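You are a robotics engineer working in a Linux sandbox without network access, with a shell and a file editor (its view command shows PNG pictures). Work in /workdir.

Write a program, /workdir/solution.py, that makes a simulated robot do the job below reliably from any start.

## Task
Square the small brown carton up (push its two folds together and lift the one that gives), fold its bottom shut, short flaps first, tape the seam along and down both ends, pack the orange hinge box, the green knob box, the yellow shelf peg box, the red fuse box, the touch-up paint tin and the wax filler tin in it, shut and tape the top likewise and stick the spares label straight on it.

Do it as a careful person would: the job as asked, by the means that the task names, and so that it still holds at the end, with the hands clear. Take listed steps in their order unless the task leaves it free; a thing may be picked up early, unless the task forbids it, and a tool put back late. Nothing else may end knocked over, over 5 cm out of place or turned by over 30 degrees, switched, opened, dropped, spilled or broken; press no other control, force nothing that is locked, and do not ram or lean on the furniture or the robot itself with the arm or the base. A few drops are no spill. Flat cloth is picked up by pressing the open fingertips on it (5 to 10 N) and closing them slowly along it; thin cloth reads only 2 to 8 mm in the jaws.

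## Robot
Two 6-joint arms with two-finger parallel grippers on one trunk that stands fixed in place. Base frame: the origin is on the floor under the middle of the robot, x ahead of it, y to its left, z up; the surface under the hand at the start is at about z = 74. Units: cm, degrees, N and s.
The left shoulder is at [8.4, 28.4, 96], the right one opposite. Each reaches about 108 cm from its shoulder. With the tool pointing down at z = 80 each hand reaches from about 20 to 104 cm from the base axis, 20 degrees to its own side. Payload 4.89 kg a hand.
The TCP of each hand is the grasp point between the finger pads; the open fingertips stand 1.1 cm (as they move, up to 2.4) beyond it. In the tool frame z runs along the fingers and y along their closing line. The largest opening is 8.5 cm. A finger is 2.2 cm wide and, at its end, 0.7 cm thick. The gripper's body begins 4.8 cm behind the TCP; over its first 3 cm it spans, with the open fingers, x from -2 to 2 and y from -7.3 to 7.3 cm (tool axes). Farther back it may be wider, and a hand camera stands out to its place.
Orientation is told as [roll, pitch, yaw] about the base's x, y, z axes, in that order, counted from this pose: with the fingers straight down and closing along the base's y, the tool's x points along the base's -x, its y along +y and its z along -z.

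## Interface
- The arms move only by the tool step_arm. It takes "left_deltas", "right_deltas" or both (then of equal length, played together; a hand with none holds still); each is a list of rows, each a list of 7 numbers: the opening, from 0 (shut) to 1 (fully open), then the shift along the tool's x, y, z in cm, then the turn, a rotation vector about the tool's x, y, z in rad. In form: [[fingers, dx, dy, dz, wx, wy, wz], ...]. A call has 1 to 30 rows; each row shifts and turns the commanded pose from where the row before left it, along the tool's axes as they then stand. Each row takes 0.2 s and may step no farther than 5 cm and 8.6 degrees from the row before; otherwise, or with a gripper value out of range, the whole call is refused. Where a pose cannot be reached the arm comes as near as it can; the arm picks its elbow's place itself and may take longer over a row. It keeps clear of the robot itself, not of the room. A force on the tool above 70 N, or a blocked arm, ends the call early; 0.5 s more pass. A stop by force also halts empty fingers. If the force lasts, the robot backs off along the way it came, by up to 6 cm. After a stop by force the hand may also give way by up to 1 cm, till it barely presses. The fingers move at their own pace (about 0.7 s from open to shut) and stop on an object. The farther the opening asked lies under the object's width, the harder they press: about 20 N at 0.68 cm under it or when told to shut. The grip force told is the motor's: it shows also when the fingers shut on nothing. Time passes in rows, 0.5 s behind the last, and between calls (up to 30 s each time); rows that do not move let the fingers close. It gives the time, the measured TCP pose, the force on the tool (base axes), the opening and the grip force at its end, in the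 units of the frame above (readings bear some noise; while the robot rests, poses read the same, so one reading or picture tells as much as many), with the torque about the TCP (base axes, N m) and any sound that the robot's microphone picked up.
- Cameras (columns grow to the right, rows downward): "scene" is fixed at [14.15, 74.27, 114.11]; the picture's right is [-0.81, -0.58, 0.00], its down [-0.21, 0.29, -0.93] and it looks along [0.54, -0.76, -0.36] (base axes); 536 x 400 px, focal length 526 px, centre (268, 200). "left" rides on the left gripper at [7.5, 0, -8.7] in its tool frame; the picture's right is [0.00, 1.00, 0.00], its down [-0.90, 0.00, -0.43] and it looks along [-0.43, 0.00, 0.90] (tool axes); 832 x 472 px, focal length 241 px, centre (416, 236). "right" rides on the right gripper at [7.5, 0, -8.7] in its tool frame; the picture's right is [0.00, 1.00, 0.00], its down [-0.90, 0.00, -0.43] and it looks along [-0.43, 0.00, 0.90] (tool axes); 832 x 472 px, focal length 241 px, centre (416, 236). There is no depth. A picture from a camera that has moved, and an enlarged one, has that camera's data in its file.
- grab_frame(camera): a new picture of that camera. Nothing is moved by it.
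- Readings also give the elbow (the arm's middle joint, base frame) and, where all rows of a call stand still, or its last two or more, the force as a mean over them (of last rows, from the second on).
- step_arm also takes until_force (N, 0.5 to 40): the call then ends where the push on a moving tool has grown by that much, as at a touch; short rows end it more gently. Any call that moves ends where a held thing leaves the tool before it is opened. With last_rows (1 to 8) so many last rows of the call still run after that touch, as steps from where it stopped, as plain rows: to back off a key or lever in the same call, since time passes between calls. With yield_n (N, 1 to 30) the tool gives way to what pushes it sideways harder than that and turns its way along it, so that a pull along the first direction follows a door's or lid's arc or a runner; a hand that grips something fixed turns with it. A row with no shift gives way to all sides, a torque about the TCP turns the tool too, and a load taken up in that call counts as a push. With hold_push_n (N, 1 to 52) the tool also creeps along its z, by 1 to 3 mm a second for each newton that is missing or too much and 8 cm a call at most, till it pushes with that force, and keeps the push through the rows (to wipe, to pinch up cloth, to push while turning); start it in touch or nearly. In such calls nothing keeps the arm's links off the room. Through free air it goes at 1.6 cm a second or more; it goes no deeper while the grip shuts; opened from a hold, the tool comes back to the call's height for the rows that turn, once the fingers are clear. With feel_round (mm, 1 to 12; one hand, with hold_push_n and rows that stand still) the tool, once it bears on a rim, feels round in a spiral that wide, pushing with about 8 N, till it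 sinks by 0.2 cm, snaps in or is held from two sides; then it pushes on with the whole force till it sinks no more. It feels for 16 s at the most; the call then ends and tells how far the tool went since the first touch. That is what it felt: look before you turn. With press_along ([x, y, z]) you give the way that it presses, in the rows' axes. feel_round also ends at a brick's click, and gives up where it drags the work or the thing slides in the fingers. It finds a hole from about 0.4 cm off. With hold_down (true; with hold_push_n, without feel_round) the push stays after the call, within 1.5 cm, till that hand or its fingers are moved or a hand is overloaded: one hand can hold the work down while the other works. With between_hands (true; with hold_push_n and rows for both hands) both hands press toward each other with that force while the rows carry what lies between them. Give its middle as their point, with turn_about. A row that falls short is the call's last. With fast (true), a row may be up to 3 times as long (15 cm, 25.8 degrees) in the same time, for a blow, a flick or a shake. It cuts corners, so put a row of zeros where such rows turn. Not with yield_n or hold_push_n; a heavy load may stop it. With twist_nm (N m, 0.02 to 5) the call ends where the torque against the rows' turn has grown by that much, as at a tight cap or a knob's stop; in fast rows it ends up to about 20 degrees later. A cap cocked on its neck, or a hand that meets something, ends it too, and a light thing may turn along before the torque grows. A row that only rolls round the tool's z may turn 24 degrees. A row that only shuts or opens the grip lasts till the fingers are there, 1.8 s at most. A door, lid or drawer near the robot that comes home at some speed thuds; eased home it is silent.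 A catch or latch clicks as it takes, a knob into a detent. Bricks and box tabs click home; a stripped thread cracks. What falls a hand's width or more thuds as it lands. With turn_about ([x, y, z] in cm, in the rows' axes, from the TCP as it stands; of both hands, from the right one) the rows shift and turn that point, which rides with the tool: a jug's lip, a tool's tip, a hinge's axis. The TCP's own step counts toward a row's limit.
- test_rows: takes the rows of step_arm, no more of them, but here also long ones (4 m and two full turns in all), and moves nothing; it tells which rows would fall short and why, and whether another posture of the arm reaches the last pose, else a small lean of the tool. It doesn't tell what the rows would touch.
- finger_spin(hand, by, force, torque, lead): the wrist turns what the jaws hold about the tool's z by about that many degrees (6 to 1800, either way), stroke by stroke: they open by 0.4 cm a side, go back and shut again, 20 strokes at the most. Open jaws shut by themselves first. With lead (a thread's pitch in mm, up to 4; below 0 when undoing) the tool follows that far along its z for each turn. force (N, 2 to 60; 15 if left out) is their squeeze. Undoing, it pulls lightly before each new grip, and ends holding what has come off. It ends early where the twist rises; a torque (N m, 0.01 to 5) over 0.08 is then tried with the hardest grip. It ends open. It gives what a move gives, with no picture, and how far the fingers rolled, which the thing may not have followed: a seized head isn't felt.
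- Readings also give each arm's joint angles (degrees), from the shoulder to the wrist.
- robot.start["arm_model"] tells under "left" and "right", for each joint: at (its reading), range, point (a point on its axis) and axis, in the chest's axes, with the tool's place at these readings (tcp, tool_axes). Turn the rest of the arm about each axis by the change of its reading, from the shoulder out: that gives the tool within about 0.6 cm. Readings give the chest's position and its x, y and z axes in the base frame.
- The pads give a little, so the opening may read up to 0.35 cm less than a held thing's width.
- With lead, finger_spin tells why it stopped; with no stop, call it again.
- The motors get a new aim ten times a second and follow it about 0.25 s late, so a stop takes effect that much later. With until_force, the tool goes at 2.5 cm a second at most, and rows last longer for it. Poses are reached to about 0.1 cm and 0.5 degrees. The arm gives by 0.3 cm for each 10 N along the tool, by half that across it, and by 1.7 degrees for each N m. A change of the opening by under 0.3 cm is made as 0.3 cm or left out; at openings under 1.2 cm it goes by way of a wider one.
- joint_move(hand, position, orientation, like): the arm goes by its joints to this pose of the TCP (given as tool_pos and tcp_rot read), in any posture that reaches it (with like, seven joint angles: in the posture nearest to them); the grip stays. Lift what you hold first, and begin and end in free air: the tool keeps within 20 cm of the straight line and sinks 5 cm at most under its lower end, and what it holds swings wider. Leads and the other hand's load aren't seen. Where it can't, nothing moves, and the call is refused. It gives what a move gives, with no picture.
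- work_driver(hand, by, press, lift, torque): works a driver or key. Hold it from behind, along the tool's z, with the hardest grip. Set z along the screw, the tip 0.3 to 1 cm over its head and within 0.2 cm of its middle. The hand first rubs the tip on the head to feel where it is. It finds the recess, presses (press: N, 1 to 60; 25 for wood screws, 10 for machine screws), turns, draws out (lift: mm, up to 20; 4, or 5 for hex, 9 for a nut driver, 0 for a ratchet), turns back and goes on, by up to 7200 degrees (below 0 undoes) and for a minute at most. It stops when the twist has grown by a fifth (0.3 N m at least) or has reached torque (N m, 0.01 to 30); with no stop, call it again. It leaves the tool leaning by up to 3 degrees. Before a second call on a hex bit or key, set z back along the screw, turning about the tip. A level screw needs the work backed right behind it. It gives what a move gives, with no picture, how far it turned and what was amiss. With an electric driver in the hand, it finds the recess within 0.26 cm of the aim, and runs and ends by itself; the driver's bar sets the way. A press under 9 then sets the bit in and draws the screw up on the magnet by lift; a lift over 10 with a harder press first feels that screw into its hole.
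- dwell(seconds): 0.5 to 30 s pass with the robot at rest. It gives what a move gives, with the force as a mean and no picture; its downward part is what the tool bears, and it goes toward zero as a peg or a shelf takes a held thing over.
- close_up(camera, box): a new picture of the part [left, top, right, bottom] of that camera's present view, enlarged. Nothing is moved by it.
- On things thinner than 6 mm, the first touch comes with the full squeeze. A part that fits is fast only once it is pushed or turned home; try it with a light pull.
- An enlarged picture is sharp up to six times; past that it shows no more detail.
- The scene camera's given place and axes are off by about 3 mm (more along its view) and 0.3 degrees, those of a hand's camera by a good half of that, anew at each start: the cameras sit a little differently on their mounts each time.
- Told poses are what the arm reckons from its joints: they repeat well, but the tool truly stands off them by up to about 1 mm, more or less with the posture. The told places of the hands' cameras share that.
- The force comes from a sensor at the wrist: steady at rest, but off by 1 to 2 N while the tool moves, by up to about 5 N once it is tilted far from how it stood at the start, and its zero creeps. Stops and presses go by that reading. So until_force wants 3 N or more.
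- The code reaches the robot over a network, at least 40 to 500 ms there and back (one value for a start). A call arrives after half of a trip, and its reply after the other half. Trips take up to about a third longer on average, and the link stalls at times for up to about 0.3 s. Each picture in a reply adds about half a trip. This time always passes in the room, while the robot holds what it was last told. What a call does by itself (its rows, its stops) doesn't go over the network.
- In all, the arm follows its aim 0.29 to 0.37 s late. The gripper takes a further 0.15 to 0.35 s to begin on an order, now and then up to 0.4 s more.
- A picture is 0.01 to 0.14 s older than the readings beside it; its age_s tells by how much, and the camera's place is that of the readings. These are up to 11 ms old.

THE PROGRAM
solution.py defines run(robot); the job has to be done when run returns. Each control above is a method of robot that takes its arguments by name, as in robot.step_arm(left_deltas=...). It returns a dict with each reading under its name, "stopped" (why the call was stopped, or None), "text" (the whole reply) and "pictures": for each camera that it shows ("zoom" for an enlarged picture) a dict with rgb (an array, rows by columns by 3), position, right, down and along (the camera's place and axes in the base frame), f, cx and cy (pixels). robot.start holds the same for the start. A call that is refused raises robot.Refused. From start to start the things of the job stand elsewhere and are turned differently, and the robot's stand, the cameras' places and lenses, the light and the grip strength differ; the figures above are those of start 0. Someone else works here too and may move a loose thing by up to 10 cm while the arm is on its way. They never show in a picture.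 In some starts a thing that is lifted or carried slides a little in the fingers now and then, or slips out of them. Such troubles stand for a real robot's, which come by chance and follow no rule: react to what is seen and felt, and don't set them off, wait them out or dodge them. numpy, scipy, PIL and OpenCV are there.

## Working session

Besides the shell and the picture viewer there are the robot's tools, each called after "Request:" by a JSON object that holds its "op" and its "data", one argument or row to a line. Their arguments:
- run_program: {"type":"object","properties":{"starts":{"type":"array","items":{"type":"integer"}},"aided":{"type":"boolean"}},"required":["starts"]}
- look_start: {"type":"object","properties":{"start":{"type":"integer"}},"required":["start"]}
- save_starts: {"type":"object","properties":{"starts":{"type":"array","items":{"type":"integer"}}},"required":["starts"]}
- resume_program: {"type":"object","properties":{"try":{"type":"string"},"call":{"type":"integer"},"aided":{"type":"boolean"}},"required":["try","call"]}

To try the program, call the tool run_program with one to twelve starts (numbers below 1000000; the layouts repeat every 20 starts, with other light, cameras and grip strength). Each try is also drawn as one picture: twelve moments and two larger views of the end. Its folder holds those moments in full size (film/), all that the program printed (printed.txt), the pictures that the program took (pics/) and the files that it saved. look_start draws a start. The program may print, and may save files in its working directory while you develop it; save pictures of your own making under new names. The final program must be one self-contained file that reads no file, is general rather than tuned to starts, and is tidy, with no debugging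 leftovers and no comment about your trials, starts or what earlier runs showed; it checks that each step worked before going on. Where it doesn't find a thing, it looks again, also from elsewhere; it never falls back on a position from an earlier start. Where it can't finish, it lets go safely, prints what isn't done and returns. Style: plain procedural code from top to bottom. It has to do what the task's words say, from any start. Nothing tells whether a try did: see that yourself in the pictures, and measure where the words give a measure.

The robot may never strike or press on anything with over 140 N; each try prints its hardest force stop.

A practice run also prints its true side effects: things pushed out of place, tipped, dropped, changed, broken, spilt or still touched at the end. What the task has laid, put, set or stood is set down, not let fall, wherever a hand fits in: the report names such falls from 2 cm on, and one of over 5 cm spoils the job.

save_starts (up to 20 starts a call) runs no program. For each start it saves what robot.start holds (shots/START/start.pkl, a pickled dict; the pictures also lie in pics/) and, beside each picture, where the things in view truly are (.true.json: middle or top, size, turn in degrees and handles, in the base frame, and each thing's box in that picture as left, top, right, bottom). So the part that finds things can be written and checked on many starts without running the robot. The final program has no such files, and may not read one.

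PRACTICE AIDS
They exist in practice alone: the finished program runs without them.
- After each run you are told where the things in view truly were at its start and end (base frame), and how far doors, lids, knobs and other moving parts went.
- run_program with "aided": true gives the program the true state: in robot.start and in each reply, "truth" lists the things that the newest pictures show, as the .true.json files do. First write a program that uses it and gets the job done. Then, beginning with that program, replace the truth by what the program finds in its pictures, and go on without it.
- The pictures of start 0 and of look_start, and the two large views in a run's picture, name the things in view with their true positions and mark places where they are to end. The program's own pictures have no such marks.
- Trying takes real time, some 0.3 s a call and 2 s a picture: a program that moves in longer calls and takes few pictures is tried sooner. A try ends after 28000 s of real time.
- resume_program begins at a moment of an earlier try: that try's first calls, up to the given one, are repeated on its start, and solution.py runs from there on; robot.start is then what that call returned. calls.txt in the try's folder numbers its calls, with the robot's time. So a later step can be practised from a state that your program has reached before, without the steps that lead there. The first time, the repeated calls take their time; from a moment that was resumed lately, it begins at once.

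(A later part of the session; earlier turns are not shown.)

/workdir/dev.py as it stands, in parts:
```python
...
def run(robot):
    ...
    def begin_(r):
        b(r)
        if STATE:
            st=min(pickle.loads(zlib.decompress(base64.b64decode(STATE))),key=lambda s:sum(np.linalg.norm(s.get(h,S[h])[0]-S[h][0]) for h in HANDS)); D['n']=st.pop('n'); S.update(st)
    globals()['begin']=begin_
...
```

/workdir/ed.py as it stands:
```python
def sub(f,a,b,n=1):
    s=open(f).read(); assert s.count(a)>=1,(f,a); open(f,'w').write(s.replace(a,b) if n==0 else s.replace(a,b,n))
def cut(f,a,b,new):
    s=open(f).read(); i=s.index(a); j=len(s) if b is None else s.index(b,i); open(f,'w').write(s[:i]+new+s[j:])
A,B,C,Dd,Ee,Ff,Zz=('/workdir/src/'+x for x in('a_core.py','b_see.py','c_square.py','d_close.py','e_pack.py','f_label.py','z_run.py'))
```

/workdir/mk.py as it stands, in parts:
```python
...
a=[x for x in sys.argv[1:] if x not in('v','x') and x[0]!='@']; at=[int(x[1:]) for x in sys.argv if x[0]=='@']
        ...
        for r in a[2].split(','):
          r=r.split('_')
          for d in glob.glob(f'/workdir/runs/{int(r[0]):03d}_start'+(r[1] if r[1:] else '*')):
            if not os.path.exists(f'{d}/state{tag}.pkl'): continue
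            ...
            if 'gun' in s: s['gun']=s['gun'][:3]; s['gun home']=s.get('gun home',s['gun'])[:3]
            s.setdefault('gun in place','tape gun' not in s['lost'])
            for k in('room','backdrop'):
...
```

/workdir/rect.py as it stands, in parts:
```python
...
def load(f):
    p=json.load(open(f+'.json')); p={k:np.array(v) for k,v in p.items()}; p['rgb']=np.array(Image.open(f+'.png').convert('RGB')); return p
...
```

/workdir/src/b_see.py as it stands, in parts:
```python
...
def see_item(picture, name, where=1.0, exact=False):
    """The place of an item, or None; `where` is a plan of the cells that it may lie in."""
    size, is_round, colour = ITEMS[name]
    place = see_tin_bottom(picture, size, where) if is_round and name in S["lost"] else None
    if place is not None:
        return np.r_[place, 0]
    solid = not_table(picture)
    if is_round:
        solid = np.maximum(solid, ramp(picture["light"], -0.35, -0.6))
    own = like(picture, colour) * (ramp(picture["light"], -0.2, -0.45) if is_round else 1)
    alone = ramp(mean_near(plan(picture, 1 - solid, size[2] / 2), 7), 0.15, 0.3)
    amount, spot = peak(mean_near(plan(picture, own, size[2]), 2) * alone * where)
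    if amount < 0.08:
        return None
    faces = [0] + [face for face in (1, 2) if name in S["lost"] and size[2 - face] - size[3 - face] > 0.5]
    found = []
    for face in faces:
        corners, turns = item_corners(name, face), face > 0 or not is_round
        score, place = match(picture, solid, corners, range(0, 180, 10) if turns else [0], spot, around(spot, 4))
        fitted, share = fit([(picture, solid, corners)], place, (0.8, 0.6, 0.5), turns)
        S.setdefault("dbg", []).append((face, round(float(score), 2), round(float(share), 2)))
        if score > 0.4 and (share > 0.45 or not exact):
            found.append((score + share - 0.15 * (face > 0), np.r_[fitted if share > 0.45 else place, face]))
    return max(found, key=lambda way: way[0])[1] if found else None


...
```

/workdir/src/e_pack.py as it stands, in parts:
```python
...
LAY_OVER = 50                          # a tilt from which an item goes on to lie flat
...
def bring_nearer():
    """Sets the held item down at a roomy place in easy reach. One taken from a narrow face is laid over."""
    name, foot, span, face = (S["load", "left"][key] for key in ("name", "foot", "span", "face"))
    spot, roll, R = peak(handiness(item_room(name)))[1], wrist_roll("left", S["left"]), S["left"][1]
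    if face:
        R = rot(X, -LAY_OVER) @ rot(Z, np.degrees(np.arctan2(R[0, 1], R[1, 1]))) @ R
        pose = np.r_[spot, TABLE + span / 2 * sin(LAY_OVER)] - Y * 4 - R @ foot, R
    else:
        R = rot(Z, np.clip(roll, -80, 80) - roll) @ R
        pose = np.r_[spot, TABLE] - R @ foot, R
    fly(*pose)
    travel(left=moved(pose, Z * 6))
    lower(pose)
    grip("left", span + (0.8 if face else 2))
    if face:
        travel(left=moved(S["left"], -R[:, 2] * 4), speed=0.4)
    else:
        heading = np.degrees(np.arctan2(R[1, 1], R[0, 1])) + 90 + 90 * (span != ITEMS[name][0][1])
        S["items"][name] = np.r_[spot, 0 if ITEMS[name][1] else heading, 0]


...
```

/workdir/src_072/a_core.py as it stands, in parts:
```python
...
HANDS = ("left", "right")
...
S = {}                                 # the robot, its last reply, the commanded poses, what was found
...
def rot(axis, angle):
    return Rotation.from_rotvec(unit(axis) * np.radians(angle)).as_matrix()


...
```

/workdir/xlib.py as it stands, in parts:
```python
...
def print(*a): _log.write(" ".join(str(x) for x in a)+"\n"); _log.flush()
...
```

```bash
cd /workdir && cat > p1.py <<'EOF'
from ed import *
sub(Ee,'''        R = rot(X, -LAY_OVER) @ rot(Z, np.degrees(np.arctan2(R[0, 1], R[1, 1]))) @ R
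''','''        R = rot(X, -LAY_OVER - np.degrees(np.arcsin(R[2, 1]))) @ rot(Z, np.degrees(np.arctan2(R[0, 1], R[1, 1]))) @ R
''')
sub(B,'''        S.setdefault("dbg", []).append((face, round(float(score), 2), round(float(share), 2)))
''','')
sub('mk.py',"            s.setdefault('gun in place'","            s['items']={k:np.r_[v[:2],0 if 'tin' in k else v[2],0] if len(v)==3 else v for k,v in s['items'].items()}\n            s.setdefault('gun in place'")
EOF
python3 p1.py
for s in 21 23 31 38; do echo "== $s"; ls runs/072_start$s/state*; grep -n "RIG\|FAILED\|== 6" runs/072_start$s/log.txt | head -24; done
```

```text
== 21
runs/072_start21/state0.pkl
runs/072_start21/state1.pkl
runs/072_start21/state2.pkl
runs/072_start21/state3.pkl
runs/072_start21/state4.pkl
runs/072_start21/state5.pkl
runs/072_start21/state6.pkl
runs/072_start21/state7.pkl
runs/072_start21/stateF270.pkl
runs/072_start21/stateF314.pkl
runs/072_start21/stateF377.pkl
runs/072_start21/stateF531.pkl
runs/072_start21/stateF671.pkl
runs/072_start21/stateF695.pkl
runs/072_start21/stateF732.pkl
runs/072_start21/stateF795.pkl
58:== 6 pack it (call 249, clock 482, real 581) 
71:  #269 RIG drop wax filler tin 81.2,22.7,98.1 gap 9.3
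74:FAILED #270 Failed('the wax filler tin slipped out of the fingers')
75:== 6 pack it (call 276, clock 526, real 618) 
92:  #313 RIG drop yellow shelf peg box 89.6,6.0,78.9 gap 9.7
94:FAILED #314 Failed('the yellow shelf peg box slipped out of the fingers')
95:== 6 pack it (call 320, clock 623, real 695) 
116:  #376 RIG drop orange hinge box 64.1,20.1,97.9 gap 6.7
119:FAILED #377 Failed('the orange hinge box slipped out of the fingers')
120:== 6 pack it (call 383, clock 755, real 807) 
154:FAILED #531 Failed('the orange hinge box could not be picked up')
155:== 6 pack it (call 537, clock 1043, real 1037) 
189:FAILED #671 Failed('the orange hinge box could not be picked up')
190:== 6 pack it (call 677, clock 1307, real 1247) 
199:  #694 RIG drop green knob box 77.4,18.0,98.1 gap 4.5
202:FAILED #695 Failed('the green knob box slipped out of the fingers')
203:== 6 pack it (call 701, clock 1347, real 1278) 
215:  #731 RIG drop red fuse box 68.2,19.6,78.4 gap 6.3
217:FAILED #732 Failed('the red fuse box slipped out of the fingers')
218:== 6 pack it (call 738, clock 1425, real 1338) 
238:  #794 RIG drop touch-up paint tin 77.6,25.1,95.3 gap 11.6
240:FAILED #795 Failed('the touch-up paint tin slipped out of the fingers')
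241:== 6 pack it (call 801, clock 1562, real 1445) 
== 23
runs/072_start23/state0.pkl
runs/072_start23/state1.pkl
runs/072_start23/state2.pkl
runs/072_start23/state3.pkl
runs/072_start23/state4.pkl
runs/072_start23/state5.pkl
runs/072_start23/state6.pkl
runs/072_start23/state7.pkl
runs/072_start23/stateF331.pkl
runs/072_start23/stateF396.pkl
runs/072_start23/stateF427.pkl
runs/072_start23/stateF456.pkl
runs/072_start23/stateF479.pkl
runs/072_start23/stateF540.pkl
runs/072_start23/stateF583.pkl
runs/072_start23/stateF622.pkl
runs/072_start23/stateF674.pkl
runs/072_start23/stateF71.pkl
25:FAILED #71 Failed('the tape gun slipped out of the fingers')
90:FAILED #331 Failed('the tape gun slipped out of the fingers')
106:== 6 pack it (call 377, clock 713, real 802) 
118:  #395 RIG drop wax filler tin 87.5,22.3,98.0 gap 11.8
120:FAILED #396 Failed('the wax filler tin slipped out of the fingers')
127:== 6 pack it (call 402, clock 751, real 840) 
153:FAILED #427 Failed('the wax filler tin could not be picked up')
154:== 6 pack it (call 431, clock 801, real 887) 
173:FAILED #456 Failed('the wax filler tin could not be picked up')
174:== 6 pack it (call 460, clock 847, real 931) 
185:  #478 RIG drop yellow shelf peg box 82.0,21.3,98.0 gap 9.2
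188:FAILED #479 Failed('the yellow shelf peg box slipped out of the fingers')
189:== 6 pack it (call 485, clock 886, real 967) 
213:  #539 RIG drop orange hinge box 73.3,21.0,78.8 gap 8.6
215:FAILED #540 Failed('the orange hinge box slipped out of the fingers')
216:== 6 pack it (call 546, clock 1010, real 1091) 
231:  #582 RIG drop green knob box 69.0,27.7,98.0 gap 15.5
234:FAILED #583 Failed('the green knob box slipped out of the fingers')
235:== 6 pack it (call 589, clock 1092, real 1165) 
247:  #621 RIG drop red fuse box 63.5,18.1,78.6 gap 6.7
249:FAILED #622 Failed('the red fuse box slipped out of the fingers')
250:== 6 pack it (call 628, clock 1167, real 1231) 
264:  #673 RIG drop touch-up paint tin 84.3,16.6,79.4 gap 5.2
266:FAILED #674 Failed('the touch-up paint tin slipped out of the fingers')
== 31
runs/072_start31/state0.pkl
runs/072_start31/state1.pkl
runs/072_start31/state2.pkl
runs/072_start31/state3.pkl
runs/072_start31/state4.pkl
runs/072_start31/state5.pkl
runs/072_start31/state6.pkl
runs/072_start31/state7.pkl
runs/072_start31/stateF335.pkl
runs/072_start31/stateF377.pkl
runs/072_start31/stateF418.pkl
runs/072_start31/stateF439.pkl
runs/072_start31/stateF480.pkl
runs/072_start31/stateF529.pkl
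runs/072_start31/stateF570.pkl
runs/072_start31/stateF87.pkl
25:FAILED #87 Failed('the tape gun has shifted in the fingers')
79:== 6 pack it (call 316, clock 689, real 774) 
91:  #334 RIG drop wax filler tin 91.9,15.4,97.9 gap 10.1
94:FAILED #335 Failed('the wax filler tin slipped out of the fingers')
95:== 6 pack it (call 341, clock 741, real 814) 
112:  #376 RIG drop yellow shelf peg box 78.5,31.0,98.0 gap 17.0
115:FAILED #377 Failed('the yellow shelf peg box slipped out of the fingers')
116:== 6 pack it (call 383, clock 830, real 893) 
132:  #417 RIG drop orange hinge box 70.4,18.6,98.0 gap 4.5
135:FAILED #418 Failed('the orange hinge box slipped out of the fingers')
136:== 6 pack it (call 424, clock 909, real 975) 
145:FAILED #439 Failed('the orange hinge box slipped out of the fingers')
146:== 6 pack it (call 445, clock 950, real 1010) 
161:  #479 RIG drop green knob box 82.1,19.5,98.0 gap 5.9
164:FAILED #480 Failed('the green knob box slipped out of the fingers')
165:== 6 pack it (call 486, clock 1031, real 1096) 
182:  #528 RIG drop red fuse box 81.3,33.4,98.1 gap 19.5
184:FAILED #529 Failed('the red fuse box slipped out of the fingers')
185:== 6 pack it (call 535, clock 1147, real 1199) 
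198:  #569 RIG drop touch-up paint tin 85.9,19.3,98.0 gap 6.9
201:FAILED #570 Failed('the touch-up paint tin slipped out of the fingers')
202:== 6 pack it (call 576, clock 1226, real 1271) 
== 38
runs/072_start38/state0.pkl
runs/072_start38/state1.pkl
runs/072_start38/state2.pkl
runs/072_start38/state3.pkl
runs/072_start38/state4.pkl
runs/072_start38/state5.pkl
runs/072_start38/state6.pkl
runs/072_start38/stateF286.pkl
runs/072_start38/stateF311.pkl
runs/072_start38/stateF324.pkl
runs/072_start38/stateF335.pkl
runs/072_start38/stateF346.pkl
runs/072_start38/stateF357.pkl
runs/072_start38/stateF368.pkl
runs/072_start38/stateF379.pkl
runs/072_start38/stateF390.pkl
runs/072_start38/stateF401.pkl
runs/072_start38/stateF426.pkl
runs/072_start38/stateF439.pkl
runs/072_start38/stateF450.pkl
runs/072_start38/stateF491.pkl
runs/072_start38/stateF512.pkl
runs/072_start38/stateF560.pkl
runs/072_start38/stateF603.pkl
runs/072_start38/stateF616.pkl
runs/072_start38/stateF664.pkl
runs/072_start38/stateF705.pkl
60:== 6 pack it (call 265, clock 559, real 677) 
74:FAILED #286 Failed('the carton does not stand as it should')
76:== 6 pack it (call 297, clock 618, real 729) 
87:FAILED #311 Failed('the wax filler tin slipped out of the fingers')
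88:== 6 pack it (call 317, clock 656, real 760) 
92:FAILED #324 Failed('the carton does not stand as it should')
93:== 6 pack it (call 328, clock 676, real 775) 
97:FAILED #335 Failed('the carton does not stand as it should')
98:== 6 pack it (call 339, clock 694, real 791) 
102:FAILED #346 Failed('the carton does not stand as it should')
103:== 6 pack it (call 350, clock 714, real 806) 
107:FAILED #357 Failed('the carton does not stand as it should')
108:== 6 pack it (call 361, clock 733, real 822) 
112:FAILED #368 Failed('the carton does not stand as it should')
113:== 6 pack it (call 372, clock 752, real 839) 
117:FAILED #379 Failed('the carton does not stand as it should')
118:== 6 pack it (call 383, clock 771, real 855) 
122:FAILED #390 Failed('the carton does not stand as it should')
123:== 6 pack it (call 394, clock 790, real 872) 
127:FAILED #401 Failed('the carton does not stand as it should')
128:== 6 pack it (call 405, clock 809, real 889) 
141:  #425 RIG drop wax filler tin 73.9,25.8,98.1 gap 7.7
144:FAILED #426 Failed('the wax filler tin slipped out of the fingers')
145:== 6 pack it (call 432, clock 860, real 934) 
```

```bash
cd /workdir && cat > p1.py <<'EOF'
from ed import *
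sub('mk.py',"          r=r.split('_')\n","          tag=r.split(':')[1] if ':' in r else a[1][1:] or first; r=r.split(':')[0].split('_')\n")
EOF
python3 p1.py; python3 mk.py 7 6 72_21:F377,72_23:F479,72_31:F335,72_38:6
```

```text
resume runs/072_start21 call 377
resume runs/072_start23 call 479
resume runs/072_start31 call 335
resume runs/072_start38 call 265
```

Request:
{"op": "resume_program", "data": {
  "try": "072_start21",
  "call": 377,
  "aided": true
}}

```text
start 21: the program ran to its end; ended at 2619 s after 1111 calls; force stops 0; side effects: spares hinges was dropped, not set down; picture: runs/073_start21/film.png
truly, at the start (base frame, cm): small brown carton middle [73.5, 0.2, 74.2], turned -90.0 degrees; orange hinge box middle [60.5, 30.3, 75.8], turned 127.0 degrees; small brown carton inside top [69.0, 0.2, 81.6], turned -90.0 degrees; green knob box middle [80.8, 37.0, 75.8], turned 162.0 degrees; yellow shelf peg box middle [89.8, 5.6, 75.3], turned 47.0 degrees; red fuse box middle [68.0, 19.1, 75.4], turned 166.0 degrees; touch-up paint tin middle [78.7, 17.1, 76.0], turned -12.0 degrees; wax filler tin middle [90.7, 35.9, 75.2], turned -136.0 degrees; spares label middle [79.2, -49.5, 81.5], turned -90.0 degrees; small brown carton back bottom flap middle [64.7, -14.3, 75.1], turned to 0.0 degrees (shut 90.0, open 0.0); small brown carton back wall middle [73.5, -14.3, 75.1], turned to 178.0 degrees (shut 90.0, open 0.0); small brown carton front bottom flap middle [64.7, 0.2, 74.2], turned to 0.0 degrees (shut 90.0, open 0.0); small brown carton left bottom flap middle [65.1, 3.5, 74.8], turned to 0.0 degrees (shut 90.0, open 0.0); blue tape gun middle [76.3, -35.1, 76.9], turned 2.0 degrees; small brown carton back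 top flap middle [82.3, -14.3, 75.1], turned to 0.0 degrees (shut 90.0, open 0.0); small brown carton left wall middle [73.5, 3.5, 74.8], turned to 2.0 degrees (shut 90.0, open 0.0)
truly, at the end (base frame, cm): small brown carton middle [64.8, 2.5, 79.2], turned 91.0 degrees; orange hinge box middle [73.3, 53.7, 75.8], turned -68.0 degrees; green knob box middle [80.8, 37.0, 75.8], turned 162.0 degrees; red fuse box middle [73.7, 24.9, 75.4], turned -161.0 degrees; touch-up paint tin middle [78.7, 17.1, 76.0], turned -12.0 degrees; wax filler tin middle [72.4, 10.2, 75.9], turned 177.0 degrees; spares label middle [79.2, -49.5, 81.5], turned -90.0 degrees; small brown carton left top flap middle [72.4, -8.2, 87.6], turned to 0.0 degrees (shut 90.0, open 0.0); small brown carton right top flap middle [72.0, 13.1, 87.6], turned to 1.3 degrees (shut 90.0, open 0.0); small brown carton front top flap middle [64.9, 2.5, 88.0], turned to 1.2 degrees (shut 90.0, open 0.0); small brown carton left wall middle [72.4, -8.2, 79.2], turned to 91.0 degrees (shut 90.0, open 0.0); small brown carton right wall middle [72.1, 13.2, 79.2], turned to 91.0 degrees (shut 90.0, open 0.0); small brown carton back top flap middle [79.7, 2.5, 88.0], turned to -0.2 degrees (shut 90.0, open 0.0); blue tape gun middle [76.5, -34.9, 76.9], turned 2.0 degrees; small brown carton left bottom flap middle [72.4, -4.5, 74.6], turned to 90.0 degrees (shut 90.0, open 0.0)
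truly, parts that move: small brown carton back bottom flap turns from 90 (shut) to 0 (open) degrees: 0 at the start, 0 to 90.3 on the way, 90.3 at the end; small brown carton back wall turns from 90 (shut) to 0 (open) degrees: 178 at the start, 45 to 178 on the way, 89 at the end; small brown carton front bottom flap turns from 90 (shut) to 0 (open) degrees: 0 at the start, 0 to 90.3 on the way, 90.3 at the end; small brown carton left bottom flap turns from 90 (shut) to 0 (open) degrees: 0 at the start, 0 to 160.3 on the way, 90 at the end; small brown carton back top flap turns from 90 (shut) to 0 (open) degrees: 0 at the start, -0.9 to 1.3 on the way, -0.2 at the end; small brown carton left wall turns from 90 (shut) to 0 (open) degrees: 2 at the start, 2 to 135 on the way, 91 at the end; small brown carton left top flap turns from 90 (shut) to 0 (open) degrees: 0 at the start, 0 to 0 on the way, 0 at the end; small brown carton front top flap turns from 90 (shut) to 0 (open) degrees: 0.1 at the start, 0.1 to 3 on the way, 1.2 at the end
Trouble at the step 'pack it': the wax filler tin could not be picked up.
Trouble at the step 'pack it': the wax filler tin could not be picked up.
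Trouble at the step 'pack it': the wax filler tin could not be picked up.
Trouble at the step 'pack it': the wax filler tin could not be picked up.
Trouble at the step 'pack it': the wax filler tin could not be picked up.
Trouble at the step 'pack it': the wax filler tin could not be picked up.
Trouble at the step 'pack it': a hand did not get to its place (stopped in row 2 (left hand): the force on the tool changed by as much as was asked; the commanded pose now lies on the row's line, as far along as the tool got).
Trouble at the step 'pack it': the wax filler tin could not be picked up.
Trouble at the step 'pack it': the wax filler tin could not be picked up.
Trouble at the step 'pack it': the wax filler tin could not be picked up.
Not done: pack it; fold the top shut.
```

Request:
{"op": "resume_program", "data": {
  "try": "072_start38",
  "call": 265,
  "aided": true
}}

```text
start 38: the program ran to its end; ended at 939 s after 177 calls; force stops 0; side effects: none; picture: runs/074_start38/film.png
truly, at the start (base frame, cm): small brown carton middle [71.0, 18.4, 74.2], turned -124.0 degrees; orange hinge box middle [67.4, 49.8, 75.8], turned -93.0 degrees; small brown carton inside top [67.3, 20.9, 81.6], turned -124.0 degrees; green knob box middle [75.6, 35.6, 75.8], turned -49.0 degrees; yellow shelf peg box middle [58.4, 48.6, 75.3], turned -100.0 degrees; red fuse box middle [66.2, 37.6, 75.4], turned 173.0 degrees; touch-up paint tin middle [86.3, 33.4, 76.0], turned 158.0 degrees; wax filler tin middle [55.4, 31.8, 75.2], turned 23.0 degrees; spares label middle [74.1, -30.7, 81.5], turned -111.0 degrees; small brown carton right wall middle [61.1, 3.7, 74.4], turned to 2.0 degrees (shut 90.0, open 0.0); small brown carton back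 wall middle [62.9, 6.4, 75.1], turned to 178.0 degrees (shut 90.0, open 0.0); small brown carton right bottom flap middle [54.1, 8.4, 74.4], turned to -0.0 degrees (shut 90.0, open 0.0); small brown carton back top flap middle [70.2, 1.5, 75.1], turned to 0.0 degrees (shut 90.0, open 0.0); small brown carton back bottom flap middle [55.6, 11.3, 75.1], turned to 0.0 degrees (shut 90.0, open 0.0); blue tape gun middle [72.5, -16.8, 76.9], turned 3.0 degrees; label dispenser middle [75.5, -31.3, 77.7], turned -111.0 degrees
truly, at the end (base frame, cm): small brown carton middle [63.6, 7.2, 79.2], turned 91.0 degrees; orange hinge box middle [67.7, 7.2, 76.5], turned 92.0 degrees; small brown carton inside top [71.0, 7.4, 74.8], turned 91.0 degrees; green knob box middle [74.5, 7.4, 76.4], turned -87.0 degrees; yellow shelf peg box middle [73.0, -0.1, 76.0], turned -180.0 degrees; red fuse box middle [74.7, 7.3, 79.5], turned 93.0 degrees; touch-up paint tin middle [67.9, 7.3, 80.3], turned 66.0 degrees; wax filler tin middle [71.3, 14.5, 75.9], turned 114.0 degrees; spares label middle [74.1, -30.7, 81.5], turned -111.0 degrees; small brown carton right top flap middle [70.8, 14.2, 84.0], turned to 89.1 degrees (shut 90.0, open 0.0); small brown carton front top flap middle [66.1, 7.3, 87.0], turned to 42.6 degrees (shut 90.0, open 0.0); small brown carton right wall middle [70.8, 17.9, 79.2], turned to 91.4 degrees (shut 90.0, open 0.0); small brown carton back top flap middle [76.0, 7.1, 87.1], turned to 41.6 degrees (shut 90.0, open 0.0); small brown carton left top flap middle [71.3, 0.2, 84.1], turned to 87.8 degrees (shut 90.0, open 0.0); blue tape gun middle [72.8, -17.1, 76.9], turned 3.0 degrees; label dispenser middle [75.5, -31.3, 77.7], turned -111.0 degrees
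truly, parts that move: small brown carton right wall turns from 90 (shut) to 0 (open) degrees: 2 at the start, 2 to 135 on the way, 91.4 at the end; small brown carton back wall turns from 90 (shut) to 0 (open) degrees: 178 at the start, 45 to 178 on the way, 88.6 at the end; small brown carton right bottom flap turns from 90 (shut) to 0 (open) degrees: -0 at the start, -0 to 160.5 on the way, 89.9 at the end; small brown carton back top flap turns from 90 (shut) to 0 (open) degrees: 0 at the start, -0.6 to 81.9 on the way, 41.6 at the end; small brown carton back bottom flap turns from 90 (shut) to 0 (open) degrees: 0 at the start, 0 to 90.4 on the way, 90.2 at the end; small brown carton left wall turns from 90 (shut) to 0 (open) degrees: 2 at the start, 2 to 135 on the way, 91.4 at the end; small brown carton left top flap turns from 90 (shut) to 0 (open) degrees: 0 at the start, 0 to 152.9 on the way, 87.8 at the end; small brown carton left bottom flap turns from 90 (shut) to 0 (open) degrees: 0 at the start, 0 to 165.9 on the way, 89.9 at the end
Trouble at the step 'pack it': the yellow shelf peg box slipped out of the fingers.
The carton is packed, taped and labelled.
```

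```bash
cd /workdir && head -30 runs/073_start21/log.txt | cut -c1-200; echo; cat runs/074_start38/log.txt | cut -c1-150 | head -70
```

```text
== 6 pack it (call 335, clock 744, real 663) 
   #336 left off 11.89 F 0.5,-0.4,0.8
   #336 right off 4.29 F -0.7,-0.5,0.5
  #339 see_carton 72.29,2.62,0.45 CMOVED true c 64.8,2.5,79.2 y91.0 t90 ftf=1 btf=-0 bw=89 ltf=0 lw=91 rtf=0 rw=91
  #341 see_carton 72.10,2.12,1.73 true c 64.8,2.5,79.2 y91.0 t90 ftf=1 btf=-0 bw=89 ltf=0 rtf=0 rw=91 rbf=90
  #343 see_item wax None
  #343 see_item yel None
  #343 see_item ora None
  #343 see_item gre t0 err -0.15,0.14,-0.85
  #343 see_item red t0 err -0.26,-0.09,-0.31
  #343 see_item tou t0 err -0.38,0.08,0.00
  #345 see_item wax t180 err -14.35,18.06,0.00
  #345 see_item yel None
  #345 see_item ora t90 err -0.26,0.68,-0.02
  #347 see_item yel None
  #349 see_item yel None
  #351 see_item yel None
  #354 see_item wax None
  #357 see_item wax None
  #359 see_item wax t180 err -14.40,18.10,0.00
  #362 see_item wax None
  #365 see_item wax None
  #367 see_item wax t180 err -14.38,18.10,0.00
  #370 see_item wax None
  #373 see_item wax None
  #375 see_item wax t180 err -14.40,18.13,0.00
  #378 see_item wax None
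  #381 see_item wax None
  #383 see_item wax t180 err -14.38,18.10,0.00
  #385 see_item wax None

== 6 pack it (call 265, clock 559, real 609) 
  #269 see_carton 70.79,7.29,-0.45 true c 63.1,7.4,79.2 y90.0 t90 ltf=-0 rw=91 lw=91 btf=0 ftf=1 bw=89 rtf=0
  #271 see_carton None true c 63.1,7.4,79.2 y90.0 t90 ltf=-0 rw=91 btf=0 ftf=1 rbf=90 bw=89 rtf=0
  #272 see_carton 70.65,6.99,-0.06 true c 63.1,7.4,79.2 y90.0 t90 ltf=-0 rw=91 btf=0 ftf=1 rbf=90 bw=89 rtf=0
  #274 see_item wax None
  #274 see_item yel t0 err 0.08,0.35,-0.60
  #274 see_item ora t0 err 0.21,0.43,0.39
  #274 see_item gre t0 err 0.14,0.69,0.39
  #274 see_item red t0 err 0.19,0.35,0.45
  #274 see_item tou t0 err -0.17,0.16,0.00
  #276 see_item wax t0 err 0.02,0.43,0.00
  #279 see_item wax t0 err 0.06,0.34,0.00
  #283 take_item wax span 5.0 w 4.95 o 4.70 F 18 suits True
  #285 see_carton None true c 63.1,7.4,79.2 y90.0 t90 ltf=-0 rw=91 ftf=1 rbf=90 rtf=0 fbf=90 bbf=90
  #286 see_carton 70.68,7.00,-0.06 true c 63.1,7.4,79.2 y90.0 t90 ltf=-0 rw=91 ftf=1 rbf=90 rtf=0 fbf=90 bbf=90
  #291 lower 0.05 F 1.7,-0.9,4.5
  #294 put_in 
  #298 see_item yel t0 err 0.12,0.27,-0.38
  #303 take_item yel span 5.5 w 5.45 o 4.88 F 15 suits True
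  #305 see_carton None true c 63.1,7.4,79.2 y90.0 t90 ltf=-0 rw=91 lw=91 btf=0 ftf=1 rbf=90 rtf=0
  #306 see_carton 70.62,6.97,-0.09 true c 63.1,7.4,79.2 y90.0 t90 ltf=-0 rw=91 lw=91 btf=0 ftf=1 rbf=90 rtf=0
   #307 SLIP 57.9,49.0,91.2 w 4.92 F 0
FAILED #307 Failed('the yellow shelf peg box slipped out of the fingers')
== 6 pack it (call 313, clock 650, real 686) 
  #316 see_carton 70.91,7.32,-0.06 true c 63.1,7.4,79.2 y90.0 t90 ltf=-0 rw=91 lw=91 btf=0 ftf=1 bw=89 rtf=0
  #318 see_carton None true c 63.1,7.4,79.2 y90.0 t90 ltf=-0 rw=91 btf=0 ftf=1 rbf=90 bw=89 rtf=0
  #319 see_carton 70.64,6.96,-0.13 true c 63.1,7.4,79.2 y90.0 t90 ltf=-0 rw=91 btf=0 ftf=1 rbf=90 bw=89 rtf=0
  #321 see_item yel t0 err 0.07,0.39,-0.62
  #321 see_item ora t0 err 0.15,0.42,0.27
  #321 see_item gre t0 err 0.11,0.66,0.36
  #321 see_item red t0 err 0.14,0.36,0.22
  #321 see_item tou t0 err -0.24,0.17,0.00
  #324 see_item yel t0 err 0.10,0.30,0.07
  #329 take_item yel span 5.5 w 5.45 o 4.88 F 15 suits True
  #331 see_carton None true c 63.1,7.4,79.2 y90.0 t90 ltf=-0 rw=91 lw=91 btf=0 ftf=1 rbf=90 rtf=0
  #332 see_carton 70.63,7.02,-0.12 true c 63.1,7.4,79.2 y90.0 t90 ltf=-0 rw=91 lw=91 btf=0 ftf=1 rbf=90 rtf=0
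  #336 lower 0.33 F 0.5,0.9,2.3
  #339 put_in 
  #343 see_item ora t0 err -0.19,0.14,0.01
  #348 take_item ora span 5.0 w 4.92 o 4.38 F 15 suits True
  #350 see_carton 70.84,6.96,2.01 true c 63.3,7.1,79.2 y91.0 t90 ltf=-0 rw=91 lw=91 btf=-1 ftf=1 rbf=90 rtf=0
  #355 lower 0.06 F 1.9,0.9,1.5
  #358 put_in 
  #361 see_item gre t0 err 0.17,0.23,0.10
  #366 take_item gre span 3.6 w 3.55 o 2.98 F 16 suits True
  #368 see_carton 70.93,6.97,1.68 true c 63.3,7.1,79.2 y91.0 t90 rw=91 btf=-1 rbf=90 bw=89 rtf=0 fbf=90 bbf=90
  #372 lower 0.25 F 1.4,-0.2,3.3
  #375 put_in 
  #378 see_item red t0 err 0.06,0.29,0.47
  #383 take_item red span 3.0 w 2.95 o 2.38 F 15 suits True
  #385 see_carton 70.89,6.95,1.87 true c 63.3,7.1,79.2 y91.0 t90 ltf=-0 rw=91 ftf=1 rbf=90 rtf=0 fbf=90 bbf=90
  #389 lower 0.01 F 1.4,-0.9,2.8
  #392 put_in 
  #395 see_item tou t0 err 0.10,0.27,0.00
  #399 take_item tou span 4.6 w 4.55 o 4.30 F 19 suits True
  #401 see_carton 70.86,6.93,2.04 true c 63.3,7.1,79.2 y91.0 t90 rw=91 btf=-1 rbf=90 bw=89 rtf=0 bbf=90
  #405 lower 0.01 F 1.8,1.0,4.8
  #408 put_in ora -3.6,0.0,2.5 y92 t0 | gre 3.1,-0.1,2.4 y-87 t3 | yel 1.3,-7.5,2.0 y-180 t0 | red 3.3,-0.2,5.6 y93 t3 | tou -3.4,0.0,6.3 y66 t0 | wax
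== 7 fold the top shut (call 409, clock 869, real 887) 
  #412 see_carton 71.22,7.28,0.66 true c 63.3,7.1,79.2 y91.0 t90 ltf=-0 rw=91 lw=91 btf=-1 ftf=1 bw=89 rtf=0
  #425 see_carton 71.22,7.29,1.71 true c 63.4,7.2,79.2 y92.0 t90 ltf=88 rw=91 lw=91 btf=-1 ftf=1 bw=89 rtf=89
  #436 fold_long_flaps True felt 5.7,5.9 ltf=88 rw=91 lw=91 btf=42 ftf=43 bw=89 rtf=89
== end (call 442, clock 939, real 951) 
```

```bash
cd /workdir && cat > p1.py <<'EOF'
from ed import *
sub('dev.py',"sum(np.linalg.norm(s.get(h,S[h])[0]-S[h][0]) for h in HANDS)); D['n']=st.pop('n'); S.update(st)","min(np.linalg.norm(s.get(h,S[h])[0]-S[h][0]) for h in HANDS)); D['n']=st.pop('n'); S.update({k:v for k,v in st.items() if k not in HANDS})")
EOF
python3 p1.py; python3 mk.py 7 6 72_21:F377,72_23:F479,72_31:F335; python3 - <<'EOF'
import pickle
for s,t in((21,'F377'),(23,'F479'),(31,'F335')):
    st=pickle.load(open(f'/workdir/runs/072_start{s}/state{t}.pkl','rb')); print(s,st['left'][0],st['right'][0],st['packed'],st['lost'].keys())
EOF
```

```text
resume runs/072_start21 call 377
resume runs/072_start23 call 479
resume runs/072_start31 call 335
21 [69.99577139  2.67869187 98.        ] [ 72.30417678 -19.41185677 118.85      ] {'yellow shelf peg box', 'wax filler tin'} dict_keys(['wax filler tin', 'yellow shelf peg box', 'orange hinge box'])
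23 [75.44855293 -5.62992044 98.        ] [ 74.19699137 -20.89904214 118.85      ] {'wax filler tin'} dict_keys(['wax filler tin', 'yellow shelf peg box'])
31 [74.37343595  9.81360795 98.        ] [ 74.34304116 -18.97043416 118.85      ] set() dict_keys(['wax filler tin'])
```

Request:
{"op": "resume_program", "data": {
  "try": "072_start21",
  "call": 377,
  "aided": true
}}

```text
start 21: the program ran to its end; ended at 1054 s after 152 calls; force stops 0; side effects: none; picture: runs/075_start21/film.png
truly, at the start (base frame, cm): small brown carton middle [73.5, 0.2, 74.2], turned -90.0 degrees; orange hinge box middle [60.5, 30.3, 75.8], turned 127.0 degrees; small brown carton inside top [69.0, 0.2, 81.6], turned -90.0 degrees; green knob box middle [80.8, 37.0, 75.8], turned 162.0 degrees; yellow shelf peg box middle [89.8, 5.6, 75.3], turned 47.0 degrees; red fuse box middle [68.0, 19.1, 75.4], turned 166.0 degrees; touch-up paint tin middle [78.7, 17.1, 76.0], turned -12.0 degrees; wax filler tin middle [90.7, 35.9, 75.2], turned -136.0 degrees; spares label middle [79.2, -49.5, 81.5], turned -90.0 degrees; small brown carton back bottom flap middle [64.7, -14.3, 75.1], turned to 0.0 degrees (shut 90.0, open 0.0); small brown carton back wall middle [73.5, -14.3, 75.1], turned to 178.0 degrees (shut 90.0, open 0.0); small brown carton front bottom flap middle [64.7, 0.2, 74.2], turned to 0.0 degrees (shut 90.0, open 0.0); small brown carton left bottom flap middle [65.1, 3.5, 74.8], turned to 0.0 degrees (shut 90.0, open 0.0); blue tape gun middle [76.3, -35.1, 76.9], turned 2.0 degrees; small brown carton back top flap middle [82.3, -14.3, 75.1], turned to 0.0 degrees (shut 90.0, open 0.0); small brown carton left wall middle [73.5,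 3.5, 74.8], turned to 2.0 degrees (shut 90.0, open 0.0)
truly, at the end (base frame, cm): small brown carton middle [64.8, 2.5, 79.2], turned 91.0 degrees; yellow shelf peg box middle [74.0, -5.0, 76.0], turned -179.0 degrees; red fuse box middle [75.5, 2.5, 79.7], turned 90.0 degrees; touch-up paint tin middle [69.2, 2.4, 80.3], turned -91.0 degrees; spares label middle [79.2, -49.5, 81.5], turned -90.0 degrees; small brown carton left top flap middle [72.5, -4.4, 84.1], turned to 87.2 degrees (shut 90.0, open 0.0); small brown carton front top flap middle [67.3, 2.6, 87.0], turned to 42.2 degrees (shut 90.0, open 0.0); small brown carton right top flap middle [72.0, 9.5, 84.0], turned to 88.1 degrees (shut 90.0, open 0.0); small brown carton left wall middle [72.5, -8.1, 79.2], turned to 91.0 degrees (shut 90.0, open 0.0); small brown carton right wall middle [72.0, 13.2, 79.2], turned to 91.0 degrees (shut 90.0, open 0.0); small brown carton back top flap middle [77.2, 2.5, 87.1], turned to 41.8 degrees (shut 90.0, open 0.0); blue tape gun middle [76.5, -34.9, 76.9], turned 2.0 degrees; small brown carton left bottom flap middle [72.5, -4.4, 74.6], turned to 89.8 degrees (shut 90.0, open 0.0)
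truly, parts that move: small brown carton back bottom flap turns from 90 (shut) to 0 (open) degrees: 0 at the start, 0 to 90.3 on the way, 90.1 at the end; small brown carton back wall turns from 90 (shut) to 0 (open) degrees: 178 at the start, 89 to 178 on the way, 89 at the end; small brown carton front bottom flap turns from 90 (shut) to 0 (open) degrees: 0 at the start, 0 to 90.3 on the way, 90.1 at the end; small brown carton left bottom flap turns from 90 (shut) to 0 (open) degrees: 0 at the start, 0 to 90 on the way, 89.8 at the end; small brown carton back top flap turns from 90 (shut) to 0 (open) degrees: 0 at the start, -0.2 to 83 on the way, 41.8 at the end; small brown carton left wall turns from 90 (shut) to 0 (open) degrees: 2 at the start, 2 to 91 on the way, 91 at the end; small brown carton right top flap turns from 90 (shut) to 0 (open) degrees: 0.2 at the start, 0.2 to 156.4 on the way, 88.1 at the end; small brown carton front top flap turns from 90 (shut) to 0 (open) degrees: 1.2 at the start, 1.2 to 83.9 on the way, 42.2 at the end
The carton is packed, taped and labelled.
```

```bash
cd /workdir && grep -v see_carton runs/075_start21/log.txt | cut -c1-170 | head -50
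```

```text
== 6 pack it (call 377, clock 744, real 2) 
  #384 see_item ora None
  #384 see_item gre t0 err -0.17,0.11,-0.89
  #384 see_item red t0 err -0.27,-0.15,-0.34
  #384 see_item tou t0 err -0.38,0.09,0.00
  #386 see_item ora t90 err -0.25,0.07,-0.48 FACE1
  #389 see_item ora t90 err 0.03,0.18,-0.18 FACE1
  #393 take_item ora span 3.6 w 3.56 o 3.30 F 12 suits False
  #398 lower -0.01 F 0.0,0.2,0.8
  #400 bring_nearer 67.7,36.8,81.3
  #403 see_item ora t180 err -0.24,0.05,0.11
  #406 see_item ora t180 err -0.05,0.05,0.13
  #410 take_item ora span 5.0 w 4.97 o 4.70 F 12 suits True
  #416 lower 0.03 F 1.7,0.6,0.3
  #419 put_in 
  #422 see_item gre t0 err -0.06,0.12,-0.40
  #426 take_item gre span 3.6 w 3.56 o 3.30 F 12 suits True
  #432 lower 0.57 F 0.9,0.5,-2.5
  #435 put_in 
  #438 see_item red t0 err -0.17,0.13,-0.20
  #442 take_item red span 3.0 w 2.95 o 2.70 F 11 suits False
  #447 lower -0.03 F 0.2,0.7,-0.2
  #448 bring_nearer 72.3,35.2,77.2
  #452 see_item red t0 err -0.09,0.12,-0.22
  #456 take_item red span 3.0 w 2.95 o 2.70 F 12 suits True
  #462 lower 0.01 F 0.6,0.9,0.3
  #465 put_in 
  #468 see_item tou t0 err 0.10,0.43,0.00
  #472 take_item tou span 4.6 w 4.55 o 4.30 F 21 suits False
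  #477 lower 0.00 F 0.2,1.0,0.7
  #478 bring_nearer 72.9,35.6,77.7
  #482 see_item tou t0 err -0.12,0.03,0.00
  #486 take_item tou span 4.6 w 4.61 o 4.30 F 17 suits True
  #492 lower 0.03 F 1.8,1.3,0.3
  #495 put_in ora -3.5,-0.0,2.5 y-90 t180 | gre 3.1,-0.1,2.5 y90 t0 | yel 1.5,-7.6,2.0 y-180 t0 | red 3.1,-0.0,5.7 y90 t0 | tou -3.2,-0.1,6.3 y-91 t0 | wax 0.0,7.7,1.9 y1
== 7 fold the top shut (call 496, clock 992, real 241) 
  #523 fold_long_flaps True felt 6.1,6.5 rtf=88 ftf=42 rw=91 btf=42 bw=89 fbf=90 ltf=87 lw=91
== end (call 529, clock 1054, real 306) 
```

Request:
{"op": "resume_program", "data": {
  "try": "072_start23",
  "call": 479,
  "aided": true
}}

```text
start 23: the program ran to its end; ended at 1260 s after 189 calls; force stops 0; side effects: spares wax on the floor; spares wax was dropped, not set down; picture: runs/076_start23/film.png
truly, at the start (base frame, cm): small brown carton middle [71.9, 0.1, 74.2], turned -90.0 degrees; orange hinge box middle [73.1, 18.4, 75.8], turned 17.0 degrees; small brown carton inside top [67.5, 0.1, 81.6], turned -90.0 degrees; green knob box middle [68.4, 28.8, 75.8], turned -98.0 degrees; yellow shelf peg box middle [85.2, 32.7, 75.3], turned -114.0 degrees; red fuse box middle [63.9, 18.2, 75.4], turned -167.0 degrees; touch-up paint tin middle [84.5, 16.4, 76.0], turned -20.0 degrees; wax filler tin middle [97.4, 32.5, 75.2], turned 23.0 degrees; spares label middle [89.5, -52.2, 81.5], turned -51.0 degrees; small brown carton right bottom flap middle [63.7, -17.7, 74.4], turned to -0.0 degrees (shut 90.0, open 0.0); small brown carton back bottom flap middle [63.3, -14.5, 75.1], turned to 0.0 degrees (shut 90.0, open 0.0); small brown carton back wall middle [72.0, -14.4, 75.1], turned to 178.0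 degrees (shut 90.0, open 0.0); blue tape gun middle [76.5, -35.8, 76.9], turned -1.0 degrees; small brown carton back top flap middle [80.8, -14.4, 75.1], turned to 0.0 degrees (shut 90.0, open 0.0); small brown carton front bottom flap middle [63.2, 0.0, 74.2], turned to 0.0 degrees (shut 90.0, open 0.0); small brown carton left bottom flap middle [63.6, 3.3, 74.8], turned to 0.0 degrees (shut 90.0, open 0.0)
truly, at the end (base frame, cm): small brown carton middle [66.5, 1.0, 79.2], turned 89.0 degrees; green knob box middle [77.3, 0.9, 76.5], turned 89.0 degrees; yellow shelf peg box middle [75.6, -6.4, 76.0], turned 180.0 degrees; red fuse box middle [77.3, 0.9, 79.7], turned 89.0 degrees; touch-up paint tin middle [70.5, 0.8, 80.3], turned -107.0 degrees; spares label middle [89.5, -52.2, 81.5], turned -51.0 degrees; small brown carton left top flap middle [73.9, -6.0, 84.2], turned to 86.3 degrees (shut 90.0, open 0.0); small brown carton front top flap middle [69.0, 1.0, 87.0], turned to 42.0 degrees (shut 90.0, open 0.0); small brown carton left wall middle [73.9, -9.7, 79.2], turned to 89.7 degrees (shut 90.0, open 0.0); small brown carton right top flap middle [74.0, 8.0, 84.0], turned to 88.5 degrees (shut 90.0, open 0.0); small brown carton back top flap middle [78.9, 1.0, 87.1], turned to 41.6 degrees (shut 90.0, open 0.0); small brown carton right wall middle [74.1, 11.7, 79.2], turned to 89.7 degrees (shut 90.0, open 0.0); blue tape gun middle [76.5, -35.7, 76.9], turned -1.0 degrees; small brown carton left bottom flap middle [73.9, -6.0, 74.6], turned to 89.8 degrees (shut 90.0, open 0.0)
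truly, parts that move: small brown carton right bottom flap turns from 90 (shut) to 0 (open) degrees: -0 at the start, -0 to 166.1 on the way, 89.9 at the end; small brown carton back bottom flap turns from 90 (shut) to 0 (open) degrees: 0 at the start, 0 to 90.3 on the way, 90.2 at the end; small brown carton back wall turns from 90 (shut) to 0 (open) degrees: 178 at the start, 45 to 178 on the way, 90.3 at the end; small brown carton back top flap turns from 90 (shut) to 0 (open) degrees: 0 at the start, -0.1 to 83.4 on the way, 41.6 at the end; small brown carton front bottom flap turns from 90 (shut) to 0 (open) degrees: 0 at the start, 0 to 90.3 on the way, 90.2 at the end; small brown carton left bottom flap turns from 90 (shut) to 0 (open) degrees: 0 at the start, 0 to 158.7 on the way, 89.8 at the end; small brown carton left wall turns from 90 (shut) to 0 (open) degrees: 2 at the start, 2 to 135 on the way, 89.7 at the end; small brown carton left top flap turns from 90 (shut) to 0 (open) degrees: 0 at the start, 0 to 152.8 on the way, 86.3 at the end
The carton is packed, taped and labelled.
```

Request:
{"op": "resume_program", "data": {
  "try": "072_start31",
  "call": 335,
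  "aided": true
}}

```text
start 31: the program ran to its end; ended at 1095 s after 168 calls; force stops 0; side effects: none; picture: runs/077_start31/film.png
truly, at the start (base frame, cm): small brown carton middle [72.1, 3.6, 74.2], turned -83.0 degrees; orange hinge box middle [69.3, 29.6, 75.8], turned -65.0 degrees; small brown carton inside top [67.6, 3.1, 81.6], turned -83.0 degrees; green knob box middle [87.6, 36.4, 75.8], turned -102.0 degrees; yellow shelf peg box middle [79.6, 38.3, 75.3], turned 142.0 degrees; red fuse box middle [98.0, 27.5, 75.4], turned 36.0 degrees; touch-up paint tin middle [88.8, 22.5, 76.0], turned -40.0 degrees; wax filler tin middle [98.6, 17.3, 75.2], turned -92.0 degrees; spares label middle [93.6, -47.8, 81.5], turned -75.0 degrees; small brown carton back bottom flap middle [65.1, -11.8, 75.1], turned to 0.0 degrees (shut 90.0, open 0.0); small brown carton back wall middle [73.8, -10.8, 75.1], turned to 178.0 degrees (shut 90.0, open 0.0); small brown carton front bottom flap middle [63.4, 2.6, 74.2], turned to 0.0 degrees (shut 90.0, open 0.0); small brown carton left bottom flap middle [63.4, 5.9, 74.8], turned to 0.0 degrees (shut 90.0, open 0.0); small brown carton left wall middle [71.7, 6.9, 74.8], turned to 2.0 degrees (shut 90.0, open 0.0); small brown carton left top flap middle [80.0, 7.9, 74.8], turned to 0.0 degrees (shut 90.0, open 0.0); small brown carton back top flap middle [82.5, -9.7, 75.1], turned to 0.0 degrees (shut 90.0, open 0.0)
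truly, at the end (base frame, cm): small brown carton middle [66.9, 3.1, 79.2], turned 90.0 degrees; yellow shelf peg box middle [76.0, -4.5, 76.0], turned -1.0 degrees; red fuse box middle [77.7, 2.8, 79.7], turned -91.0 degrees; touch-up paint tin middle [71.3, 3.0, 80.3], turned -132.0 degrees; spares label middle [93.6, -47.8, 81.5], turned -75.0 degrees; small brown carton left top flap middle [74.4, -4.0, 84.1], turned to 87.3 degrees (shut 90.0, open 0.0); small brown carton front top flap middle [69.4, 3.1, 87.0], turned to 42.9 degrees (shut 90.0, open 0.0); small brown carton right top flap middle [74.3, 10.0, 84.0], turned to 88.9 degrees (shut 90.0, open 0.0); small brown carton left wall middle [74.3, -7.7, 79.2], turned to 90.7 degrees (shut 90.0, open 0.0); small brown carton right wall middle [74.4, 13.7, 79.2], turned to 90.7 degrees (shut 90.0, open 0.0); small brown carton back top flap middle [79.3, 2.9, 87.1], turned to 41.8 degrees (shut 90.0, open 0.0); small brown carton left bottom flap middle [74.4, -4.0, 74.6], turned to 89.8 degrees (shut 90.0, open 0.0)
truly, parts that move: small brown carton back bottom flap turns from 90 (shut) to 0 (open) degrees: 0 at the start, 0 to 90.4 on the way, 90.3 at the end; small brown carton back wall turns from 90 (shut) to 0 (open) degrees: 178 at the start, 45 to 178 on the way, 89.3 at the end; small brown carton front bottom flap turns from 90 (shut) to 0 (open) degrees: 0 at the start, 0 to 90.4 on the way, 90.3 at the end; small brown carton left bottom flap turns from 90 (shut) to 0 (open) degrees: 0 at the start, 0 to 162.6 on the way, 89.8 at the end; small brown carton left wall turns from 90 (shut) to 0 (open) degrees: 2 at the start, 2 to 135 on the way, 90.7 at the end; small brown carton left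 top flap turns from 90 (shut) to 0 (open) degrees: 0 at the start, 0 to 152.9 on the way, 87.3 at the end; small brown carton back top flap turns from 90 (shut) to 0 (open) degrees: 0 at the start, -0.3 to 83 on the way, 41.8 at the end; small brown carton front top flap turns from 90 (shut) to 0 (open) degrees: 0 at the start, 0 to 85 on the way, 42.9 at the end
The carton is packed, taped and labelled.
```

```bash
cd /workdir; for r in 076_start23 077_start31; do echo "== $r"; grep -v see_carton runs/$r/log.txt | cut -c1-170 | head -24; done
```

```text
== 076_start23
== 6 pack it (call 479, clock 876, real 708) 
  #486 see_item yel t90 err -0.40,0.78,15.99 FACE2
  #486 see_item ora t0 err 0.06,-0.08,-0.20
  #486 see_item gre t0 err 0.26,-0.06,-0.04
  #486 see_item red t0 err 0.06,-0.19,0.09
  #486 see_item tou t0 err -0.15,0.13,0.00
  #488 see_item yel t90 err 0.06,0.06,47.47 FACE2
   #493 MOVED yellow shelf peg box [75.4, 14.2, 76.7] [81.8, 20.4, 76.7]
  #493 drag_item yel to 81.5,21.1,81.5 F -3.8,-0.3,5.1
  #496 see_item yel t90 err 0.05,0.06,-44.87 FACE2
  #499 see_item yel t90 err 0.07,-0.07,-40.98 FACE2
  #503 take_item yel span 2.6 w 2.60 o 2.30 F 8 suits False
  #508 lower 0.44 F -1.4,1.0,-0.7
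  #510 bring_nearer 76.8,43.6,81.7
  #513 see_item yel t180 err 0.14,-0.16,0.18
  #516 see_item yel t180 err 0.12,-0.09,0.26
  #521 take_item yel span 5.5 w 5.44 o 4.88 F 13 suits True
  #527 lower 0.02 F -1.9,0.8,-0.4
  #530 put_in 
  #533 see_item ora t0 err 0.04,-0.07,-0.06
  #538 take_item ora span 5.0 w 4.96 o 4.38 F 14 suits True
  #544 lower 0.05 F -2.7,0.1,-1.7
  #547 put_in 
  #551 see_item gre t0 err 0.10,0.10,-0.39
== 077_start31
== 6 pack it (call 335, clock 729, real 605) 
  #342 see_item wax t91 err -0.17,0.38,0.00 FACE1
  #342 see_item yel t0 err -0.11,0.38,-0.10
  #342 see_item ora t0 err -0.08,0.39,0.22
  #342 see_item gre t0 err -0.00,0.32,0.25
  #342 see_item red t0 err -0.10,0.43,0.96
  #342 see_item tou t0 err -0.44,0.47,0.00
  #344 see_item wax t91 err -0.14,0.20,0.00 FACE1
  #349 drag_item wax to 83.3,20.2,80.9 F -1.5,-0.8,-0.6
  #352 see_item wax t180 err -0.14,0.33,0.00
  #355 see_item wax t180 err 0.15,0.26,0.00
  #359 take_item wax span 5.0 w 4.92 o 4.70 F 19 suits True
  #366 lower 0.07 F -0.5,-0.7,0.9
  #369 put_in 
  #372 see_item yel t0 err -0.17,-0.02,-0.03
  #377 take_item yel span 5.5 w 5.40 o 4.88 F 17 suits True
  #384 lower 0.04 F -0.2,-0.2,0.4
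  #387 put_in 
  #390 see_item ora t0 err 0.07,0.25,0.36
  #394 take_item ora span 5.0 w 4.96 o 4.70 F 8 suits True
  #400 lower 0.45 F -2.2,-0.5,0.1
  #403 put_in 
  #407 see_item gre t0 err -0.16,-0.13,0.73
  #411 take_item gre span 3.6 w 3.55 o 3.30 F 8 suits True
```

```bash
cd /workdir && python3 mk.py final && cp solution.py final_078.py && rm -rf src_078 && cp -r src src_078 && wc -l solution.py && awk 'length>125{print FILENAME": "FNR": "length}' solution.py; python3 - <<'EOF'
import ast,re
s=open('/workdir/solution.py').read(); t=ast.parse(s)
names=[n.name for n in t.body if isinstance(n,(ast.FunctionDef,ast.ClassDef))]
for n in t.body:
    if isinstance(n,ast.Assign):
        for g in n.targets: names+=[x.id for x in ast.walk(g) if isinstance(x,ast.Name)]
print('unused',[n for n in names if len(re.findall(r'\b'+n+r'\b',s))<2])
for f in ast.walk(t):
    if isinstance(f,ast.FunctionDef):
        st={x.id for x in ast.walk(f) if isinstance(x,ast.Name) and isinstance(x.ctx,ast.Store)}|{a.arg for a in f.args.args}
        ld={x.id for x in ast.walk(f) if isinstance(x,ast.Name) and isinstance(x.ctx,ast.Load)}
        u=st-ld-{'_','attempt'}
        if u: print(f.name,u)
print([l for l in s.split('\n') if re.search(r'dbg|truth|open\(|pickle|trial|start \d',l)])
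EOF
```

```text
1772 solution.py
unused ['run']
[]
```

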